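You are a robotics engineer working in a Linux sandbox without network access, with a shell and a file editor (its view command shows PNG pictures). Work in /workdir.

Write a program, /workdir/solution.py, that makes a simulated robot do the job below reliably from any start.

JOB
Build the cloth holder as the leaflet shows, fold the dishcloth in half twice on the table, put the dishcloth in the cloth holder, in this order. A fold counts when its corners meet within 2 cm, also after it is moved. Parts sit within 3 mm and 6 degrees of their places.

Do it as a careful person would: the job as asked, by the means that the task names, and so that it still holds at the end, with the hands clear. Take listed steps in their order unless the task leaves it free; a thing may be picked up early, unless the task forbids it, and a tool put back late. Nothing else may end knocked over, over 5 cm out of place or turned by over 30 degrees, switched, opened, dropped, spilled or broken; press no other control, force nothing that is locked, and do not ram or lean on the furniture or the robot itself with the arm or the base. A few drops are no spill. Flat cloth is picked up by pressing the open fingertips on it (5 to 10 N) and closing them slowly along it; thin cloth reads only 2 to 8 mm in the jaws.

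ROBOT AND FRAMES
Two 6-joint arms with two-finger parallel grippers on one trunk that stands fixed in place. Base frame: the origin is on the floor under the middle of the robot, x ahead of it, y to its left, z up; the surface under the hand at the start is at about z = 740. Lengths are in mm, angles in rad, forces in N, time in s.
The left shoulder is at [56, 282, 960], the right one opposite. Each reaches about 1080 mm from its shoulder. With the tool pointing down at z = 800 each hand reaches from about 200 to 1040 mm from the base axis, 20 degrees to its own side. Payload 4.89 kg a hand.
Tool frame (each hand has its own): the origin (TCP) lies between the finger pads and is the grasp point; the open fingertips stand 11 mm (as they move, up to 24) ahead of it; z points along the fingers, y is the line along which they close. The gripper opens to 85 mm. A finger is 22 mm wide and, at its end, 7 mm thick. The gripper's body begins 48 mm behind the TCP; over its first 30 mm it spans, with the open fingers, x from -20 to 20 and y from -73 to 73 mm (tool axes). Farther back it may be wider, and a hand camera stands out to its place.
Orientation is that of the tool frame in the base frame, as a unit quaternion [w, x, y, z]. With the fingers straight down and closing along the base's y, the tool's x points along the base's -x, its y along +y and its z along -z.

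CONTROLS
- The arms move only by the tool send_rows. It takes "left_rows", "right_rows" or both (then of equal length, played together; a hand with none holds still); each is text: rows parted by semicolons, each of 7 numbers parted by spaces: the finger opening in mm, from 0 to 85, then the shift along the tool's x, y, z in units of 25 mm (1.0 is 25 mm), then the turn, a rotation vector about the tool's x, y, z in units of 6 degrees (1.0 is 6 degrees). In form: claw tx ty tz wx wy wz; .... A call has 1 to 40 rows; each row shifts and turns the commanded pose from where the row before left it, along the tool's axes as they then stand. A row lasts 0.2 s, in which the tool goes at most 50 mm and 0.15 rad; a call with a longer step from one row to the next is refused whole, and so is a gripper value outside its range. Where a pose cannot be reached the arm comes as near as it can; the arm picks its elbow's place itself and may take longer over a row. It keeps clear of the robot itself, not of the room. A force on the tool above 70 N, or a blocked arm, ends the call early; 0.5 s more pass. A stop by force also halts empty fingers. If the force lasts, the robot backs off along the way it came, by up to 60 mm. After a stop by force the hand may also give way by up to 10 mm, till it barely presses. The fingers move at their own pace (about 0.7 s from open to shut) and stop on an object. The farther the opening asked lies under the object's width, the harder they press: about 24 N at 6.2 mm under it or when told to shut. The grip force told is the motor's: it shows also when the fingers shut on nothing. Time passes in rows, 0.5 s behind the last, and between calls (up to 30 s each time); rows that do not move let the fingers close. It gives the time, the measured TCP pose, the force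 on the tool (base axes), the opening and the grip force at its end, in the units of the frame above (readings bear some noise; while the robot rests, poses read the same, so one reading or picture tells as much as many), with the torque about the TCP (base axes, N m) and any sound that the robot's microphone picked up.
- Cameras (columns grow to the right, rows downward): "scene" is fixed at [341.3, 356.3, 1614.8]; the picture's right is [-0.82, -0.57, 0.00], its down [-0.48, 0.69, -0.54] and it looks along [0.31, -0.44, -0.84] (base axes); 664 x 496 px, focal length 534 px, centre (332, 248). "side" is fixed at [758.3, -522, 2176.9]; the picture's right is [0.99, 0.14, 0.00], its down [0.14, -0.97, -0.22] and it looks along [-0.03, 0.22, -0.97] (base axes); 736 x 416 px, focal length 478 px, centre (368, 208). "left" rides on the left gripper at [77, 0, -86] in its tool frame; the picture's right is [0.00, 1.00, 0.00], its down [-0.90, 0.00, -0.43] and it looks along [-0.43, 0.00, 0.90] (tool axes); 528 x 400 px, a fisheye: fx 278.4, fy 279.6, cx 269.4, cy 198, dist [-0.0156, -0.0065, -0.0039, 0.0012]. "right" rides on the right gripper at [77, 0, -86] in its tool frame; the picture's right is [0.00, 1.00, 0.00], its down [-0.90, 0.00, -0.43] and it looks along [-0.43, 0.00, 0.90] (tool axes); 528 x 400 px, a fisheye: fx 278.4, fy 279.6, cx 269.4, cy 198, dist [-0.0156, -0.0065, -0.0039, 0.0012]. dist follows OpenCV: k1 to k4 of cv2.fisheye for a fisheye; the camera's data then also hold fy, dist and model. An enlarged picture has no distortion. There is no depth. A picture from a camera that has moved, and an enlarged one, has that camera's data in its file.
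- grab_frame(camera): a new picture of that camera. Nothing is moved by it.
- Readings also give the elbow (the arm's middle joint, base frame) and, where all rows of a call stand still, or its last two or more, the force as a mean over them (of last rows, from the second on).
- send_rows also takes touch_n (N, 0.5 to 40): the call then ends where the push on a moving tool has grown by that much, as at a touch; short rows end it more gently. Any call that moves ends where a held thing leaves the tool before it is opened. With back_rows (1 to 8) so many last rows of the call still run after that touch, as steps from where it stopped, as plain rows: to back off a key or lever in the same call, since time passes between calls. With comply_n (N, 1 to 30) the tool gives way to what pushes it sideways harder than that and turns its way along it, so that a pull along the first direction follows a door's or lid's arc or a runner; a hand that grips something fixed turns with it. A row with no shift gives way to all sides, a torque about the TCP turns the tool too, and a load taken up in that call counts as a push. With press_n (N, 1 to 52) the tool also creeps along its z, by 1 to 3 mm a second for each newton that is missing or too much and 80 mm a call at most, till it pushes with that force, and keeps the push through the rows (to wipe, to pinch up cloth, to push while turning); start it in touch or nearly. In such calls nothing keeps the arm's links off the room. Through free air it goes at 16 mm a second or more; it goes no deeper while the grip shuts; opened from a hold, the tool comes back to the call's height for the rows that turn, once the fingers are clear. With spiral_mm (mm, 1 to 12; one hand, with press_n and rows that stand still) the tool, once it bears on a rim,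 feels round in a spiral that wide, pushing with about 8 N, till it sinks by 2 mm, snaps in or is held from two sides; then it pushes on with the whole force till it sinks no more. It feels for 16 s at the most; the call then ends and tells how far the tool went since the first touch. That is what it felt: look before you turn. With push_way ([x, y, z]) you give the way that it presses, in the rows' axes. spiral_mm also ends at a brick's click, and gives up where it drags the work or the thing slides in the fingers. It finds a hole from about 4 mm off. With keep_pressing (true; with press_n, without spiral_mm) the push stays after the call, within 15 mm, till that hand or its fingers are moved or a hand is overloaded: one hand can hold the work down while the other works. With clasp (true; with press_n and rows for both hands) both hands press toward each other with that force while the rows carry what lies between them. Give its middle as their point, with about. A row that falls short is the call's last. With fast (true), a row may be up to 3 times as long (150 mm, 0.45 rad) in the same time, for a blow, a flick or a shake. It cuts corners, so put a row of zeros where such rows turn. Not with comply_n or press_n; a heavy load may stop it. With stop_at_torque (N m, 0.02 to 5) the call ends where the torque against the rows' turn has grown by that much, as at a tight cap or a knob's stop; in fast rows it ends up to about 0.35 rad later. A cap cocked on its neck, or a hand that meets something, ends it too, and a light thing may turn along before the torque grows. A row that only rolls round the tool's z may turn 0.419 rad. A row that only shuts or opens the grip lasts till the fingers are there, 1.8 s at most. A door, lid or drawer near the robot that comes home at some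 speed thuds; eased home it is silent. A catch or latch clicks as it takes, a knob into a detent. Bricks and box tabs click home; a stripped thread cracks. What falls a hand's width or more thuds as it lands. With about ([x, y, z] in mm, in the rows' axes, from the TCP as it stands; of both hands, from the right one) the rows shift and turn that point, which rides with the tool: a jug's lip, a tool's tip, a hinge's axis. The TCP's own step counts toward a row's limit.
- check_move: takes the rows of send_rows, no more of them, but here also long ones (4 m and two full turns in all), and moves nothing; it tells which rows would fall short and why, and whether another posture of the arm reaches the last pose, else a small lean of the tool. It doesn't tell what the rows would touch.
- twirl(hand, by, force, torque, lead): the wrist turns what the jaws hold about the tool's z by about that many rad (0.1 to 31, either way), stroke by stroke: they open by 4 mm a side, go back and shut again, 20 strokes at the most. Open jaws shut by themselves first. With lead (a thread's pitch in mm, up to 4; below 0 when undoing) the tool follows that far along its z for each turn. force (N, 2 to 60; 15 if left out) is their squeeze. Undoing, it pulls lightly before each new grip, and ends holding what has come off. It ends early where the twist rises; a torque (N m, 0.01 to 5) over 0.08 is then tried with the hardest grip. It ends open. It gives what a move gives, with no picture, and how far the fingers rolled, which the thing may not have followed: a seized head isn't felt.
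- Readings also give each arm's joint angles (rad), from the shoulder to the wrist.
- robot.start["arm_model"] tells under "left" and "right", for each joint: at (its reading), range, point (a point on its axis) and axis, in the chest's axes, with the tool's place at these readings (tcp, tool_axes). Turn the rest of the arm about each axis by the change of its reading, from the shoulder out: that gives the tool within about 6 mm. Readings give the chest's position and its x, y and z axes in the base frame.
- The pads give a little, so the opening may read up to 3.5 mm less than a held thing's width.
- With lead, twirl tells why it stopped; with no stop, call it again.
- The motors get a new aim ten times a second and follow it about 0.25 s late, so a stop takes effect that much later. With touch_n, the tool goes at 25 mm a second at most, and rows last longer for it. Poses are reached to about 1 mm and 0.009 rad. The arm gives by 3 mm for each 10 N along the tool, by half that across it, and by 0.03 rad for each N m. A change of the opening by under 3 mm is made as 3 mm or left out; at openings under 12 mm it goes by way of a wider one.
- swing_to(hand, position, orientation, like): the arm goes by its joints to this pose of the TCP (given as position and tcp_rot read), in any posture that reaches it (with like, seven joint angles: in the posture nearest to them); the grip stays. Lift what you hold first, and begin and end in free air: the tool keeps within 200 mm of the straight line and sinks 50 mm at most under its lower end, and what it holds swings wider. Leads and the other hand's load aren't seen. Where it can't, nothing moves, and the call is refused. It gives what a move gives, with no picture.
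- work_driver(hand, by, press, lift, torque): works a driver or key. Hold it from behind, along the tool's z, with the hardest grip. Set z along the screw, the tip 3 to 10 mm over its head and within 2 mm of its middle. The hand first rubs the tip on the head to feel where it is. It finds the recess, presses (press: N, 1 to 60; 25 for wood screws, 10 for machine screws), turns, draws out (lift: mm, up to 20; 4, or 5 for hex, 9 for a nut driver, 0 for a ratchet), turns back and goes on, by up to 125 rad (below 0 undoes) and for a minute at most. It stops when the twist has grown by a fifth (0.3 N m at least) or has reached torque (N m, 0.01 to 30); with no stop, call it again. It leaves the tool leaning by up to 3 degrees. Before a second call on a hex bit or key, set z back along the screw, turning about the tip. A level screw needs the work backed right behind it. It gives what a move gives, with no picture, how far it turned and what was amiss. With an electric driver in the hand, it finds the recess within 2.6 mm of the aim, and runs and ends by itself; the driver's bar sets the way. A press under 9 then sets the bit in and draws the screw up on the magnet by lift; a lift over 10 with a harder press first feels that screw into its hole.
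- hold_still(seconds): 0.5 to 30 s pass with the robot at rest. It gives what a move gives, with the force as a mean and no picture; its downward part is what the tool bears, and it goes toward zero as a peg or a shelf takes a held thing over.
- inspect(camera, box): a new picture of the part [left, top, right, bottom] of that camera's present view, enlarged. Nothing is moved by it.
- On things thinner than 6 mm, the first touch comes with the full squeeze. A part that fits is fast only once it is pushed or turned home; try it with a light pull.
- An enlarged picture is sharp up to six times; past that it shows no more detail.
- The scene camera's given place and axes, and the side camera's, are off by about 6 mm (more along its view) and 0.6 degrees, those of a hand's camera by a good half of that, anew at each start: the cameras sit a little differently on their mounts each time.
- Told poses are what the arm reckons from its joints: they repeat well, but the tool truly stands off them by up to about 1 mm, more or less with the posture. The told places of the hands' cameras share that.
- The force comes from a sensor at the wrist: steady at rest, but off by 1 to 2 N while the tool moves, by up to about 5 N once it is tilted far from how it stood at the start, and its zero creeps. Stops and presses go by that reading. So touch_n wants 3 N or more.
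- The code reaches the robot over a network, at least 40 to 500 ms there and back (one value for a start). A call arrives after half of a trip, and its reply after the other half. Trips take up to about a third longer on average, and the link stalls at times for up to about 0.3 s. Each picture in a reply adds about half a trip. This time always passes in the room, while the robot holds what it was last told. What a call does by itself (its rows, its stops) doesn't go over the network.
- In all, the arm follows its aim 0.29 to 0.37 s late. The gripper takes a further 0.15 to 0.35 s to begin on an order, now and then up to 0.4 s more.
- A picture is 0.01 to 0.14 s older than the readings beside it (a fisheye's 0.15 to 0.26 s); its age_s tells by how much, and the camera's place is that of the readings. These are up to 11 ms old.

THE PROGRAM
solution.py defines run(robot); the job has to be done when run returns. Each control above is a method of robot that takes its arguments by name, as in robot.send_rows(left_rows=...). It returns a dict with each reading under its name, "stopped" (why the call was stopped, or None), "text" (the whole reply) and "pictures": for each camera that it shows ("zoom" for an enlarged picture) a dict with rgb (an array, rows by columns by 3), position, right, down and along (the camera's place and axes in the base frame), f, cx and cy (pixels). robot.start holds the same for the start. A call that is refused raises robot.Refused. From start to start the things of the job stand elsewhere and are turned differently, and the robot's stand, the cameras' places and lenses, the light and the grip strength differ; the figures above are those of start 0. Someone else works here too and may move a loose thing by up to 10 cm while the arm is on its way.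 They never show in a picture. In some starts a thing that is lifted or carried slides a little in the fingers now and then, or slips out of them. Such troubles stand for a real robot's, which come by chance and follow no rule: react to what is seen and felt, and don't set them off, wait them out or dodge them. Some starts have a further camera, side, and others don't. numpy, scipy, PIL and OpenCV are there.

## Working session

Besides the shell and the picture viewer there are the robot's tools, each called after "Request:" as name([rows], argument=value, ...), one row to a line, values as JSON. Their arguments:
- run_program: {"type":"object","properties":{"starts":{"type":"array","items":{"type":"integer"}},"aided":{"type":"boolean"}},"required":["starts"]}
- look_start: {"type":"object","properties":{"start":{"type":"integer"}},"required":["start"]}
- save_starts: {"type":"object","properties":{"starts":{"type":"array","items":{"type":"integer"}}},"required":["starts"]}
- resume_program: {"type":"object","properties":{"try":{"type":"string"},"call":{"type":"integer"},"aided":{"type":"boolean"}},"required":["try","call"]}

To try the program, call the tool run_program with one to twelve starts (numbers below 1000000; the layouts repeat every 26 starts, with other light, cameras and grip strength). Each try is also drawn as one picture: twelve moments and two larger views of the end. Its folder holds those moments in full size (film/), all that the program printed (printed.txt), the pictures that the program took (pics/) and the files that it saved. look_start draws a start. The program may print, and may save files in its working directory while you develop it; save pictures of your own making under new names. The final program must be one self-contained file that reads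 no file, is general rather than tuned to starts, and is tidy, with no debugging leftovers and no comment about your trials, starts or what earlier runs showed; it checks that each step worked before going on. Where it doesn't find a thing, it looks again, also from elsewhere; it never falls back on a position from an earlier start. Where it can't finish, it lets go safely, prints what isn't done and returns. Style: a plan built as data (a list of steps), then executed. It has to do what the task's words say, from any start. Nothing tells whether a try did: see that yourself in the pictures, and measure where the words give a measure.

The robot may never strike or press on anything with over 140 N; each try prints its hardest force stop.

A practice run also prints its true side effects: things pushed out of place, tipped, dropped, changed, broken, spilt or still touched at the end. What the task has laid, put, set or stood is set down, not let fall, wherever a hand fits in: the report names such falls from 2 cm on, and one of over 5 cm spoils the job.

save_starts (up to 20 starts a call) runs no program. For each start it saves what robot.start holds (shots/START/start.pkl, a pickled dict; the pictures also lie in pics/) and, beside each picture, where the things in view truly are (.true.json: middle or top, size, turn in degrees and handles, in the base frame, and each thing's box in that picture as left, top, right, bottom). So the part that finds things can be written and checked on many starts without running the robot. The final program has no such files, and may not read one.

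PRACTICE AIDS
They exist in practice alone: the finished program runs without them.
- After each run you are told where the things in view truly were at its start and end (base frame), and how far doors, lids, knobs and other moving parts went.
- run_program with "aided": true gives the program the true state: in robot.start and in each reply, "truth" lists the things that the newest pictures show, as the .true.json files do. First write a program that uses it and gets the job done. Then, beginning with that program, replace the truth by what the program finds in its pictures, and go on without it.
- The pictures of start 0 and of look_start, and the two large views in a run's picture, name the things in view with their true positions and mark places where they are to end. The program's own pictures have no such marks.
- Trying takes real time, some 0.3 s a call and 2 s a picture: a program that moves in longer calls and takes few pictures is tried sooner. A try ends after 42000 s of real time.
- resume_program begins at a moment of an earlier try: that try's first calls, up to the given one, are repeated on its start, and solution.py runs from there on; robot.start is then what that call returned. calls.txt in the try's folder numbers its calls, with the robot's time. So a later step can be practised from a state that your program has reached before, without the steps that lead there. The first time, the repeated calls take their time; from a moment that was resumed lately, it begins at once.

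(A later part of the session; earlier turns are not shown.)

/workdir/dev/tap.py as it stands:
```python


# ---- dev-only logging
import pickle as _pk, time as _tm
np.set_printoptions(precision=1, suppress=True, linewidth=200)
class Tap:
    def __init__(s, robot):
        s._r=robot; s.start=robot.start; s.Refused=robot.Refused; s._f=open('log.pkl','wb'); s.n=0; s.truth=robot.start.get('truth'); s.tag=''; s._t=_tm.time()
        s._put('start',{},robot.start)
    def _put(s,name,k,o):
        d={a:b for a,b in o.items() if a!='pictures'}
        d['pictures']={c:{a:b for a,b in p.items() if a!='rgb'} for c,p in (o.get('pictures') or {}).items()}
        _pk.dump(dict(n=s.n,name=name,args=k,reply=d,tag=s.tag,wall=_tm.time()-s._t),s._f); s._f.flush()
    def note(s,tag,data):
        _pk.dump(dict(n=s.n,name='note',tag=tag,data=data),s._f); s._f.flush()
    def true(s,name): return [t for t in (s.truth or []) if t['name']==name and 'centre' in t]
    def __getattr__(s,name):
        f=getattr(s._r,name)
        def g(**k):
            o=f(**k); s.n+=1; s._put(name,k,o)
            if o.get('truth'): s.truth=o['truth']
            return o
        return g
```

```bash
cd /workdir && cat dev/mk.sh && wc -l dev/src/*.py && cat dev/src/a_core.py dev/src/b_vision.py
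```

```text
#!/bin/sh
cd /workdir
if [ "$1" = final ]; then cat dev/src/*.py > solution.py; else cat dev/src/*.py dev/tap.py dev/hook.py "$@" > solution.py; fi
python3 -m pyflakes solution.py 2>/dev/null; python3 -c "compile(open('solution.py').read(),'s','exec')"; wc -l solution.py
  265 dev/src/a_core.py
  391 dev/src/b_vision.py
  190 dev/src/c_bench.py
  256 dev/src/d_build.py
  123 dev/src/e_cloth.py
   58 dev/src/z_plan.py
 1283 total
"""Builds the cloth holder, folds the dishcloth in half twice and lays it in the holder.

Everything is found with the two hand cameras. Lengths are in mm and angles in rad, in the base frame.
"""
import cv2
import numpy as np
from scipy.optimize import least_squares
from scipy.spatial.transform import Rotation

HANDS = ('left', 'right')
UP = np.array([0.0, 0.0, 1.0])
TABLE = 740.0
TRAVEL = TABLE + 150        # TCP height at which an empty hand clears the parts
WRIST_TO_TCP = 242.0
WRIST_REACH = 892.0         # safe distance of the wrist from the arm's first joint
FINGER_LINE = 0.06          # slope of the camera ray below which the fingers hide the view
SIGHT = 0.12                # angle from the tool's z to the middle of the free view


class Trouble(Exception):
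    """A step went wrong; another attempt may mend it."""


# ---------------------------------------------------------------- geometry

def turn(rotvec):
    return Rotation.from_rotvec(rotvec).as_matrix()


def heading(angle):
    return np.array([np.cos(angle), np.sin(angle), 0.0])


def bearing(vector):
    return np.arctan2(vector[1], vector[0])


def unit(vector):
    return vector / np.linalg.norm(vector, axis=-1, keepdims=True)


def at_height(point, z):
    return np.array([point[0], point[1], z])


def flat_distance(a, b):
    return np.hypot(a[0] - b[0], a[1] - b[1])


def wrap(angle, period=2 * np.pi):
    return (angle + period / 2) % period - period / 2


def pointing_down(yaw=0.0, lean=0.0, toward=0.0):
    """Tool axes with the fingers down, turned by yaw, their tips then leant toward a bearing."""
    return turn(lean * heading(toward - np.pi / 2)) @ turn(yaw * UP) @ np.diag([-1.0, 1.0, -1.0])


def tip_ahead(opening):
    """How far the fingertips stand ahead of the TCP."""
    return np.interp(opening, [0, 14, 36, 50, 70, 85], [24, 23.6, 21, 18.5, 15, 11])


# ---------------------------------------------------------------- pictures

class View:
    """A picture with its camera; mount is the shift and turn by which the camera sits off its told pose."""

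    def __init__(self, picture, mount, white=128):
        self.lens = picture
        self.rgb = np.float32(np.asarray(picture['rgb']) / white * 128)
        self.told = np.array(picture['position'], float)
        self.axes = np.column_stack([picture['right'], picture['down'], picture['along']])
        self.mount = mount

    @property
    def eye(self):
        return self.told + self.axes @ self.mount[:3]

    def local(self, points, mount=None):
        mount = self.mount if mount is None else mount
        return ((points - self.told) @ self.axes - mount[:3]) @ turn(mount[3:])

    def pixels(self, local):
        x, y, z = np.moveaxis(local, -1, 0)
        lens = self.lens
        if lens.get('model') == 'fisheye':
            radius = np.hypot(x, y) + 1e-9
            angle = np.minimum(np.arctan2(radius, z), 1.5)
            scale = angle * np.polyval([*lens['dist'][::-1], 1], angle ** 2) / radius
        else:
            scale = 1 / np.maximum(z, 1e-3)
        return lens['cx'] + lens['f'] * x * scale, lens['cy'] + lens.get('fy', lens['f']) * y * scale

    def sample(self, points, past_fingers=False):
        """The colours at a grid of points in the room, and which of these points are in free view."""
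        local = self.local(points)
        u, v = self.pixels(local)
        height, width = self.rgb.shape[:2]
        seen = (u > 1) & (u < width - 2) & (v > 1) & (v < height - 2)
        seen &= local[..., 2] > 0.55 * np.linalg.norm(local, axis=-1)
        if not past_fingers:
            seen &= local[..., 1] < FINGER_LINE * local[..., 2]
        return cv2.remap(self.rgb, np.float32(u - 0.5), np.float32(v - 0.5), cv2.INTER_LINEAR), seen


# ---------------------------------------------------------------- the robot

class Arms:
    """Moves the hands through poses of the base frame and takes pictures with their cameras."""

    def __init__(self, robot):
        self.robot = robot
        self.reading = robot.start
        self.claw = {hand: 85.0 for hand in HANDS}
        self.pinning = None
        self.mount = {hand: np.zeros(6) for hand in HANDS}
        self.white = {hand: 128 for hand in HANDS}
        self.first_view, self.camera, self.shoulder = {}, {}, {}
        for hand in HANDS:
            view = self.first_view[hand] = View(robot.start['pictures'][hand], self.mount[hand])
            position, axes = self.pose(hand)
            self.camera[hand] = axes.T @ (view.told - position), axes.T @ view.axes
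            self.shoulder[hand] = np.add(robot.start['chest position'], robot.start['arm_model'][hand]['point'][0])

    def pose(self, hand):
        w, x, y, z = self.reading[hand + '_tcp_rot']
        return np.array(self.reading[hand + '_position'], float), Rotation.from_quat([x, y, z, w]).as_matrix()

    def position(self, hand):
        return self.pose(hand)[0]

    def width(self, hand):
        return self.reading[hand + '_width']

    def force(self, hand):
        return np.array(self.reading[hand + '_wrist_force'])

    def slack(self, hand, position, axes):
        """How much reach the arm has to spare at a pose."""
        return WRIST_REACH - np.linalg.norm(position - WRIST_TO_TCP * axes[:, 2] - self.shoulder[hand])

    def rows(self, hand, track):
        position, axes = self.pose(hand)
        rows = []
        for next_position, next_axes, claw in track:
            shift = axes.T @ (next_position - position) / 25
            twist = Rotation.from_matrix(axes.T @ next_axes).as_rotvec() / np.radians(6)
            rows.append(' '.join('%.5f' % value for value in (claw, *shift, *twist)))
            position, axes = next_position, next_axes
        return ';'.join(rows)

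    def play(self, tracks, **options):
        """Plays (position, axes, opening) rows for one hand or both; tells whether they ran unstopped."""
        for first in range(0, max(map(len, tracks.values())), 40):
            parts = {hand: track[first:first + 40] for hand, track in tracks.items()}
            rows = {hand + '_rows': self.rows(hand, part) for hand, part in parts.items()}
            self.reading = self.robot.send_rows(**rows, **options)
            self.claw.update({hand: part[-1][2] for hand, part in parts.items()})
            if self.reading['stopped']:
                return False
        return True

    def tracks(self, ways, step, claw=None):
        """Rows that lead each hand straight from one (position, axes) of its way to the next."""
        here = {hand: self.pose(hand) for hand in ways}
        tracks = {hand: [] for hand in ways}
        for goals in zip(*ways.values()):
            legs = {hand: (goal[0] - here[hand][0], Rotation.from_matrix(here[hand][1].T @ goal[1]).as_rotvec())
                    for hand, goal in zip(ways, goals)}
            count = 1 + int(max(max(np.linalg.norm(shift) / step, np.linalg.norm(twist) / 0.14)
                                for shift, twist in legs.values()))
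            for hand, (shift, twist) in legs.items():
                opening = self.claw[hand] if claw is None else claw
                tracks[hand] += [(here[hand][0] + t * shift, here[hand][1] @ turn(t * twist), opening)
                                 for t in np.arange(1, count + 1) / count]
            here = dict(zip(ways, goals))
        return tracks

    def follow(self, ways, step=45, claw=None):
        """Leads the hands along their ways through free air and makes sure that they arrive."""
        for _ in range(2):
            if not self.play(self.tracks(ways, step, claw)):
                raise Trouble('a move was %s' % self.reading['stopped'])
            miss = max(np.linalg.norm(self.position(hand) - way[-1][0]) for hand, way in ways.items())
            if miss < 4:
                return
            if miss > 20:
                break
            ways = {hand: way[-1:] for hand, way in ways.items()}
        raise Trouble('a hand did not reach its place')

    def move(self, hand, position, axes=None, **options):
        self.follow({hand: [(position, self.pose(hand)[1] if axes is None else axes)]}, **options)

    def way_over(self, hand, position, axes, height=TRAVEL):
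        """A way that rises to a height, crosses and sinks; the wrist turns by way of its rest position."""
        here, here_axes = self.pose(hand)
        start = at_height(here, max(here[2], height))
        end = at_height(position, max(position[2], height))
        yaws = [wrap(bearing(a[:, 1] + np.cross(a[:, 0], UP)) - np.pi / 2) for a in (here_axes, axes)]
        if abs(yaws[1] - yaws[0]) > 2.5:
            halfway = pointing_down(np.mean(yaws))
        else:
            halfway = here_axes @ turn(Rotation.from_matrix(here_axes.T @ axes).as_rotvec() / 2)
        return [(start, here_axes), ((start + end) / 2, halfway), (end, axes), (position, axes)]

    def park(self, *hands):
        """Takes hands out to their own sides, clear of the work and of the other arm."""
        places = {hand: self.shoulder[hand] * (1, 1.65, 1) + (370, 0, 0) for hand in hands}
        ways = {hand: self.way_over(hand, place, pointing_down()) for hand, place in places.items()
                if flat_distance(self.position(hand), place) > 30}
        if ways:
            self.follow(ways)

    def travel(self, hand, position, axes, height=TRAVEL, **options):
        """Takes one hand over the table to a pose, after the other has made room if it is in the way."""
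        other = HANDS[hand == 'left']
        outward = np.sign(self.shoulder[other][1])
        if (self.position(other)[1] - position[1]) * outward < 330 and other != self.pinning:
            self.park(other)
        self.follow({hand: self.way_over(hand, position, axes, height)}, **options)

    def lower(self, hand, goal, axes=None, force=5, step=3):
        """Feels its way down to a position; tells whether it came to bear on something."""
        way = {hand: [(goal, self.pose(hand)[1] if axes is None else axes)]}
        unloaded = self.force(hand)
        for _ in range(3):
            arrived = self.play(self.tracks(way, step), touch_n=force)
            bearing_on = np.linalg.norm(self.force(hand) - unloaded) > (3 if arrived else 1.5)
            if arrived or bearing_on:
                return bearing_on
        return True

    def grip(self, hands, openings, **options):
        return self.play({hand: [(*self.pose(hand), opening) for opening in openings] for hand in hands}, **options)

    def snap(self, hand, target=None, radius=None):
        """The whole picture of a hand's camera, or an enlarged one of a target."""
        if target is None:
            return View(self.robot.grab_frame(camera=hand)['pictures'][hand], self.mount[hand], self.white[hand])
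        position, axes = self.pose(hand)
        place, camera_axes = self.camera[hand]
        whole = self.first_view[hand]
        local = ((target - position) @ axes - place) @ camera_axes
        size = np.array(whole.rgb.shape[1::-1])
        middle = np.clip(whole.pixels(local), 20, size - 20)
        half = whole.lens['f'] * np.arctan(radius / np.linalg.norm(local))
        box = [int(value) for value in (*np.maximum(middle - half, 0), *np.minimum(middle + half, size))]
        return View(self.robot.inspect(camera=hand, box=box)['pictures']['zoom'], self.mount[hand], self.white[hand])

    def viewpoint(self, hand, target, distance, yaw=0.0, slant=0.0):
        """A pose that puts the target in the middle of the free view, as steep as the arm's reach allows."""
        sight = np.array([-np.sin(SIGHT), 0, np.cos(SIGHT)])
        outward = bearing(target - self.shoulder[hand])
        for lean in np.arange(0, 0.9, 0.05):
            axes = turn(lean * heading(outward - np.pi / 2)) @ pointing_down(yaw, slant, yaw)
            position = target - axes @ (self.camera[hand][0] + distance * sight)
            if self.slack(hand, position, axes) > 10:
                break
        return position, axes

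    def look(self, hand, target, radius, distance, yaw=0.0, slant=0.0):
        self.travel(hand, *self.viewpoint(hand, target, distance, yaw, slant))
        return self.snap(hand, target, radius) if radius else self.snap(hand)


# ---------------------------------------------------------------- the parts

BASE_HALF = 120.0
FLOOR = TABLE + 14          # the top of the holder's base
SOCKET = 104.0              # from the base's middle lines to its sockets
SOCKET_DEPTH = 14.0
POST_LENGTH = 68.0
POST_THICK = 40.0           # length of a post's thick end, on which the rails rest
BAR = 14.0                  # width and height of a rail, and a post's diameter
BOARD = TABLE + 10          # the top of the board that the parts come on
CLOTH_TOP = TABLE + 5
CLOTH_SIDE = 302.0
HEM = 5.0

LIGHT = (0.33, 0.33, 0.33)
TEAL = (-1.0, 0.5, 0.5)
STRIPE = (0.0, -1.0, 0.7)
ANY = (0.0, 0.0, 0.0)


def arc(middle, radius, tint, count, start=0.0, sweep=2 * np.pi):
    """Edge points along a level circle; each row holds a place, its normal and the tint that falls along it."""
    angles = start + sweep * (np.arange(count) + 0.5) / count
    normals = np.column_stack([np.cos(angles), np.sin(angles), 0 * angles])
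    return np.hstack([middle + abs(radius) * normals, np.sign(radius) * normals, np.tile(tint, (count, 1))])


def segment(start, end, normal, tint, count):
    return np.hstack([np.linspace(start, end, count), np.tile([*normal, *tint], (count, 1))])


def base_edges(eye):
    """The stripes and socket rims; the origin is the middle of the floor and x points to the back side."""
    edges = []
    for out, along in ((heading(a), heading(a + np.pi / 2)) for a in (-np.pi / 2, 0, np.pi / 2)):
        for sign in (-1, 1):
            side, end = (SOCKET + 6 * sign) * out, SOCKET * out + 86 * sign * along
            edges.append(segment(side - 80 * along, side + 80 * along, sign * out, STRIPE, 20))
            edges.append(segment(end - 3 * out, end + 3 * out, sign * along, STRIPE, 3))
    for x, y in ((1, 1), (1, -1), (-1, 1), (-1, -1)):
        edges += [arc((SOCKET * x, SOCKET * y, SOCKET_DEPTH), radius, LIGHT, 12) for radius in (11.2, -8.45)]
    return np.vstack(edges)


def rail_edges(eye):
    """A rail's outline as seen from the eye; the origin is the middle of its top and x runs along it."""
    edges = []
    for sign in (-1, 1):
        edges.append(segment((-90, 7 * sign, -1), (90, 7 * sign, -1), (0, sign, 0), TEAL, 24))
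        edges.append(arc((SOCKET * sign, 0, -0.2), 10.5, TEAL, 20, np.arccos(sign) - 2.2, 4.4))
< truncated lines 330-355 >
...), 4.2 * side + (65, 0, 0), side, ANY, 8))
    return np.vstack(edges)


class Part:
    """A rigid part's pose; play is how far a fit may shift and turn it along and about its own axes."""

    def __init__(self, edges, position, axes, play):
        self.edges, self.position, self.axes, self.play = edges, np.array(position, float), axes, np.array(play)
        self.support = 0.0

    def at(self, x, y=0.0, z=0.0):
        return self.position + self.axes @ (x, y, z)

    @property
    def yaw(self):
        return bearing(self.axes[:, 0])

    def nudged(self, change):
        change = change * self.play
        return self.position + self.axes @ change[:3], self.axes @ turn(change[3:])


def base_part(position, yaw):
    return Part(base_edges, at_height(position, FLOOR), turn(yaw * UP), (20, 20, 0, 0, 0, 0.2))


def rail_part(position, axes):
    return Part(rail_edges, position, axes, (20, 20, 8, 0.05, 0.1, 0.2))


def post_part(position, height_play=0):
    return Part(post_edges, position, np.eye(3), (20, 20, height_play, 0, 0, 0))


def lying_post_part(position, yaw):
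    return Part(lying_post_edges, position, turn(yaw * UP), (20, 20, 3, 0, 0, 0.3))


# ---------------------------------------------------------------- fitting parts to edges

def falls(profiles, tints):
    """How steeply each colour profile loses its tint or, without a tint, changes at all."""
    slopes = -np.gradient(cv2.GaussianBlur(profiles, (9, 1), 1.5), axis=1)
    return np.where(tints.any(axis=1)[:, None], np.einsum('nkc,nc->nk', slopes, tints),
                    np.linalg.norm(slopes, axis=2) / np.sqrt(3))


class Trace:
    """The edges that one view shows near a part's outline."""

    def __init__(self, part, view, reach):
        edges = part.edges((view.eye - part.position) @ part.axes)
        points, normals = part.position + edges[:, :3] @ part.axes.T, edges[:, 3:6] @ part.axes.T
        offsets = np.linspace(-reach, reach, 31)
        profiles, seen = view.sample(points[:, None] + normals[:, None] * offsets[:, None])
        slopes = falls(profiles, edges[:, 6:])
        peaks = slopes.argmax(axis=1)
        crest = np.maximum(slopes - 0.5 * slopes.max(axis=1, keepdims=True), 1e-9)
        close = np.abs(np.arange(31) - peaks[:, None]) <= 6
        found = points + normals * np.average(np.tile(offsets, (len(edges), 1)), 1, crest * close)[:, None]
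        contrast = np.sum(slopes * close, axis=1)
        keep = seen.all(axis=1) & (contrast > 6) & (peaks > 1) & (peaks < 29)
        self.view, self.model, self.in_view = view, edges[keep, :3], seen.all(axis=1).sum()
        self.weights = np.sqrt(np.minimum(contrast[keep] / 30, 1))
        level = np.abs(edges[:, 5:6]) < 1e-6
        tangents = np.where(level, np.cross(part.axes[:, 2], normals), part.axes[:, 0])
        self.planes = unit(np.cross(view.local(found), view.local(found + tangents)))[keep]

    def misses(self, position, axes, mount=None):
        """By how many mm the outline misses the traced edges with the part at a pose."""
        return np.sum(self.view.local(position + self.model @ axes.T, mount) * self.planes, axis=1)


def fit(parts, views, reaches=(5, 3, 2), mount=None):
    """Moves parts onto the edges in the views; given a camera's mount, it corrects that as well."""
    mount_play = np.array([3, 3, 4, 0.006, 0.006, 0.006])
    for reach in reaches:
        traces = [[Trace(part, view, reach) for view in views] for part in parts]

        def misses(values):
            values = values.reshape(-1, 6)
            errors = np.concatenate([
                trace.misses(*part.nudged(change), values[-1] * mount_play if trace.view.mount is mount else None)
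                * trace.weights for part, change, own in zip(parts, values, traces) for trace in own])
            tolerance = reach / 8
            return np.append(errors / (1 + (errors / tolerance) ** 2) ** 0.35, 0.3 * values)

        start = np.append(np.zeros(6 * len(parts)), [] if mount is None else mount / mount_play)
        best = least_squares(misses, start, max_nfev=30).x.reshape(-1, 6)
        if mount is not None:
            mount[:] = best[-1] * mount_play
        for part, change, own in zip(parts, best, traces):
            part.position, part.axes = part.nudged(change)
            hits = sum(np.sum(np.abs(trace.misses(part.position, part.axes)) < 0.6) for trace in own)
            part.support = hits / max(sum(trace.in_view for trace in own), 30)


# ---------------------------------------------------------------- finding things by their colours

class Map:
    """What some views show of a level plane, on a grid whose rows run along x and columns along y."""

    def __init__(self, views, middle, half, grain):
        self.grain = grain
        self.corner = np.array(middle) - (*np.broadcast_to(half, 2), 0)
        rows, columns = np.indices(np.int32(2 * np.broadcast_to(half, 2) / grain))
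        self.points = self.place(rows, columns)
        self.rgb, self.seen = np.zeros(self.points.shape, np.float32), np.zeros(rows.shape, bool)
        nearest = np.full(rows.shape, np.inf)
        for view in views:
            rgb, seen = view.sample(self.points)
            distance = np.linalg.norm(self.points - view.eye, axis=2)
            use = seen & (distance < nearest)
            self.rgb[use], self.seen[use], nearest[use] = rgb[use], True, distance[use]
        logs = np.log(cv2.GaussianBlur(self.rgb, (0, 0), 0.6) + 12)
        red, yellow = logs[..., 0] - logs[..., 1], logs[..., 1] - logs[..., 2]
        self.dark = self.rgb.max(axis=2) < 40
        self.cloth = (red > 0.3) & (yellow > 0.65)
        self.wood = (red > 0.06) & (red < 0.32) & (yellow > 0.14) & (yellow < 0.5)
        self.stripe = (red > 0.09) & (red < 0.4) & (yellow < 0.7 * red)
        self.rail = red < -0.3
        self.slate = (abs(red + 0.13) < 0.08) & (abs(yellow + 0.14) < 0.08)
        self.grey = (abs(red) < 0.2) & (abs(yellow) < 0.3)
        self.table = (abs(red) < 0.06) & (abs(yellow) < 0.08) & ~self.dark

    def place(self, row, column):
        return self.corner + self.grain * np.stack([row, column, 0 * row], axis=-1)

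    def matches(self, image, pattern, size, angles):
        """For each cell, the best match of a pattern(along, across) with an image(angle), and that angle."""
        x, y = self.grain * (np.indices((2 * int(size / self.grain) + 1,) * 2) - int(size / self.grain))
        scores = np.array([cv2.filter2D(np.float32(image(a)), -1, np.float32(pattern(
            x * np.cos(a) + y * np.sin(a), y * np.cos(a) - x * np.sin(a))), borderType=cv2.BORDER_CONSTANT)
            for a in angles]) * self.grain ** 2
        return scores.max(axis=0), angles[scores.argmax(axis=0)]


def best_cell(scores):
    return np.unravel_index(scores.argmax(), scores.shape)


def largest_patch(mask):
    count, labels, stats, _ = cv2.connectedComponentsWithStats(np.uint8(mask))
    return labels == 1 + stats[1:, cv2.CC_STAT_AREA].argmax() if count > 1 else mask


def grown(mask, cells):
    return cv2.dilate(np.uint8(mask), np.ones((2 * cells + 1,) * 2)) > 0


def wide_map(views):
    return Map(views, (750, 0, CLOTH_TOP), (450, 900), 4)


def spot_cloth(views):
    """The middle of as much of the cloth as the views show."""
    top = wide_map(views)
    cloth = largest_patch(top.cloth)
    return top.points[cloth].mean(axis=0) if cloth.sum() * top.grain ** 2 > 70 ** 2 else None


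def spot_board(views, table_edge):
    top = wide_map(views)
    board = largest_patch((top.slate | top.rail) & (top.points[..., 0] > table_edge + 15))
    return top.points[board].mean(axis=0) if board.sum() * top.grain ** 2 > 120 ** 2 else None


def table_white(view):
    """The colour that a view gives to the bare table round the cloth."""
    top = wide_map([view])
    cloth = largest_patch(top.cloth)
    colours = top.rgb[grown(cloth, 12) & ~grown(cloth, 4) & top.seen]
    greys = colours[np.ptp(np.log(colours + 12), axis=1) < 0.4]
    if len(greys) < 50:
        raise Trouble('the table round the cloth is not in view')
    return np.median(greys[greys[:, 2] >= np.median(greys[:, 2])], axis=0)


def find_base(views, middle, half):
    top = Map(views, at_height(middle, FLOOR), half, 3)
    evidence = np.where(top.wood | top.stripe, 1, np.where(top.cloth | top.dark, 0, -1))
    scores, angles = top.matches(lambda _: evidence, lambda u, v: np.maximum(abs(u), abs(v)) < BASE_HALF,
                                 175, np.radians(np.arange(-45, 45, 1.5)))
    cell = best_cell(scores)
    if scores[cell] < BASE_HALF ** 2:
        return None
    near = Map(views, top.points[cell], 180, 1.5)

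    def bare_front(yaw):
        u, v, _ = np.moveaxis((near.points - top.points[cell]) @ turn(yaw * UP), -1, 0)
        band = (abs(u + SOCKET) < 9) & (abs(v) < 80)
        return near.wood[band].mean() - 2 * near.stripe[band].mean() + 0.1 * np.cos(yaw)

    base = base_part(top.points[cell], max(angles[cell] + np.arange(-1, 3) * np.pi / 2, key=bare_front))
    fit([base], views, (7, 4, 2.5))
    return base if base.support > 0.2 else None


def find_rails(views, middle, half):
    top = Map(views, middle, half, 2)
    left_over, rails = top.rail.copy(), []
    for _ in range(3):
        scores, angles = top.matches(lambda _: left_over, lambda u, v: (abs(u) < 114) * np.clip(8 - abs(v), 0, 2) / 2,
                                     118, np.radians(np.arange(-90, 90, 2)))
        cell = best_cell(cv2.GaussianBlur(scores, (0, 0), 1))
        if scores[cell] < 110 * BAR:
            break
        rail = rail_part(top.points[cell], turn(angles[cell] * UP))
        local = (top.points - rail.position) @ rail.axes
        left_over &= (abs(local[..., 0]) > 122) | (abs(local[..., 1]) > 10)
        rails.append(rail)
    return rails


def peaks(scores, least, spacing, count):
    """The cells of the highest local maxima of a score."""
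    cells = np.argwhere((scores >= cv2.dilate(scores, np.ones((spacing, spacing)))) & (scores > least))
    return sorted(map(tuple, cells), key=lambda cell: -scores[cell])[:count]


def find_standing_posts(views, middle, half):
    """Posts that stand on the level of a point, the clearest first."""
    top = Map(views, middle, half, 1.5)
    edges = post_edges(heading(0))
    scores, counts = np.zeros(top.seen.shape), np.zeros(top.seen.shape)
    for view in views:
        front = unit((view.eye - top.points) * (1, 1, 0) + 1e-6)
        frames = np.stack([front, np.cross(UP, front), np.broadcast_to(UP, front.shape)], axis=-1)
        for edge in edges:
            (inside, seen), (outside, _) = (view.sample(top.points + frames @ (edge[:3] + side * edge[3:6]))
                                            for side in (-1.1, 1.1))
            step = inside - outside
            contrast = step @ edge[6:] if edge[6:].any() else np.abs(step).mean(axis=2)
            scores += seen * np.tanh(contrast / 15)
            counts += seen
    scores /= np.maximum(counts, 0.7 * len(views) * len(edges))
    posts = [post_part(top.points[cell], 8) for cell in peaks(scores, 0.45, 15, 8)]
    for post in posts:
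        fit([post], views, (2.5, 2))
    return sorted((post for post in posts if post.support > 0.5), key=lambda post: -post.support)


def find_lying_posts(views, middle, half):
    """Posts that lie near a point, the clearest first."""
    top = Map(views, at_height(middle, TABLE + 14), half, 1)
    slopes = np.gradient(cv2.GaussianBlur(top.rgb, (0, 0), 0.8), axis=(0, 1))
    grain = np.mean((slopes[0] + 1j * slopes[1]) ** 2, axis=2)
    grain /= abs(grain) + 9

    def pattern(u, v):
        body = (abs(u) < 32) & (abs(v) < np.where(u < 6, 8, 5.5))
        return body - 1.5 * ((abs(abs(u) - 43) < 9) & (abs(v) < 8))

    scores, angles = top.matches(lambda a: -np.real(grain * np.exp(-2j * a)), pattern,
                                 54, np.radians(np.arange(0, 360, 6)))
    scores *= cv2.blur(np.float32(top.grey & ~top.dark), (5, 5)) > 0.3
    posts = []
    for cell in peaks(scores, 250, 17, 6):
        guesses = [lying_post_part(top.points[cell] - shift * heading(yaw), yaw)
                   for yaw in angles[cell] + (0, np.pi) for shift in (30, 38)]
        for guess in guesses:
            fit([guess], views, (4, 2.5, 2))
        posts.append(max(guesses, key=lambda guess: guess.support))
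    return sorted((post for post in posts if post.support > 0.5), key=lambda post: -post.support)


def find_table_edge(views, behind):
    """The x of the table's front edge before a point on the table."""
    top = Map(views, at_height(behind - (150, 0, 0), TABLE), (150, 200), 1)
    share = top.table.sum(axis=1) / np.maximum(top.seen.sum(axis=1), 50)
    in_view = top.seen.sum(axis=1) > 100
    rise = np.convolve(share, np.repeat([1, -1], 8) / 8, 'same') * (np.convolve(in_view, np.ones(17), 'same') > 16)
    return top.points[rise.argmax(), 0, 0] if rise.max() > 0.3 else None


class Sheet:
    """The top layer of the cloth; its corners are near left, near right, far right and far left."""

    def __init__(self, outline):
        self.outline = outline
        yaw = wrap(np.radians(cv2.minAreaRect(np.float32(outline[:, :2]))[2]), np.pi / 2)
        self.corners = np.array([self.corner(turn(yaw * UP) * (x, y, 1))
                                 for x, y in ((-1, 1), (-1, -1), (1, -1), (1, 1))])
        self.middle = self.corners.mean(axis=0)
        self.yaw = bearing(self.corners[0] - self.corners[1]) - np.pi / 2
        self.depth = flat_distance(self.corners[:2].mean(axis=0), self.corners[2:].mean(axis=0))
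        self.width = flat_distance(self.corners[1:3].mean(axis=0), self.corners[::3].mean(axis=0))

    def corner(self, outward):
        """Where the outer sides of the hem meet, at the corner that lies along two outward axes."""
        local = self.outline @ outward
        rough = local[np.argmax(local[:, 0] + local[:, 1])]
        back = rough - local
        lines = []
        for axis in (0, 1):
            run, depth = back[:, 1 - axis], back[:, axis]
            use = (run > 5) & (run < 40) & (abs(depth) < 0.7 * run)
            lines.append(np.polyfit(run[use], depth[use] - HEM, 1) if use.sum() > 8 else (0, -HEM))
        meeting = np.linalg.solve([[1, -lines[0][0]], [-lines[1][0], 1]], [lines[0][1], lines[1][1]])
        return outward @ (rough - (*meeting, 0))


def find_cloth(views, middle, half):
    """The cloth's top layer at the level of a point, if all of it is in view."""
    top = Map(views, middle, half, 1)
    mask = cv2.morphologyEx(np.uint8(top.cloth), cv2.MORPH_OPEN, np.ones((5, 5)))
    outline = max(cv2.findContours(mask, cv2.RETR_EXTERNAL, cv2.CHAIN_APPROX_NONE)[0],
                  key=cv2.contourArea, default=None)
    if outline is None or cv2.contourArea(outline) < 80 ** 2:
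        return None
    columns, rows = outline[:, 0].T
    inside = cv2.erode(np.uint8(top.seen), np.ones((5, 5)), borderValue=0)
    return Sheet(top.points[rows, columns]) if inside[rows, columns].all() else None
```

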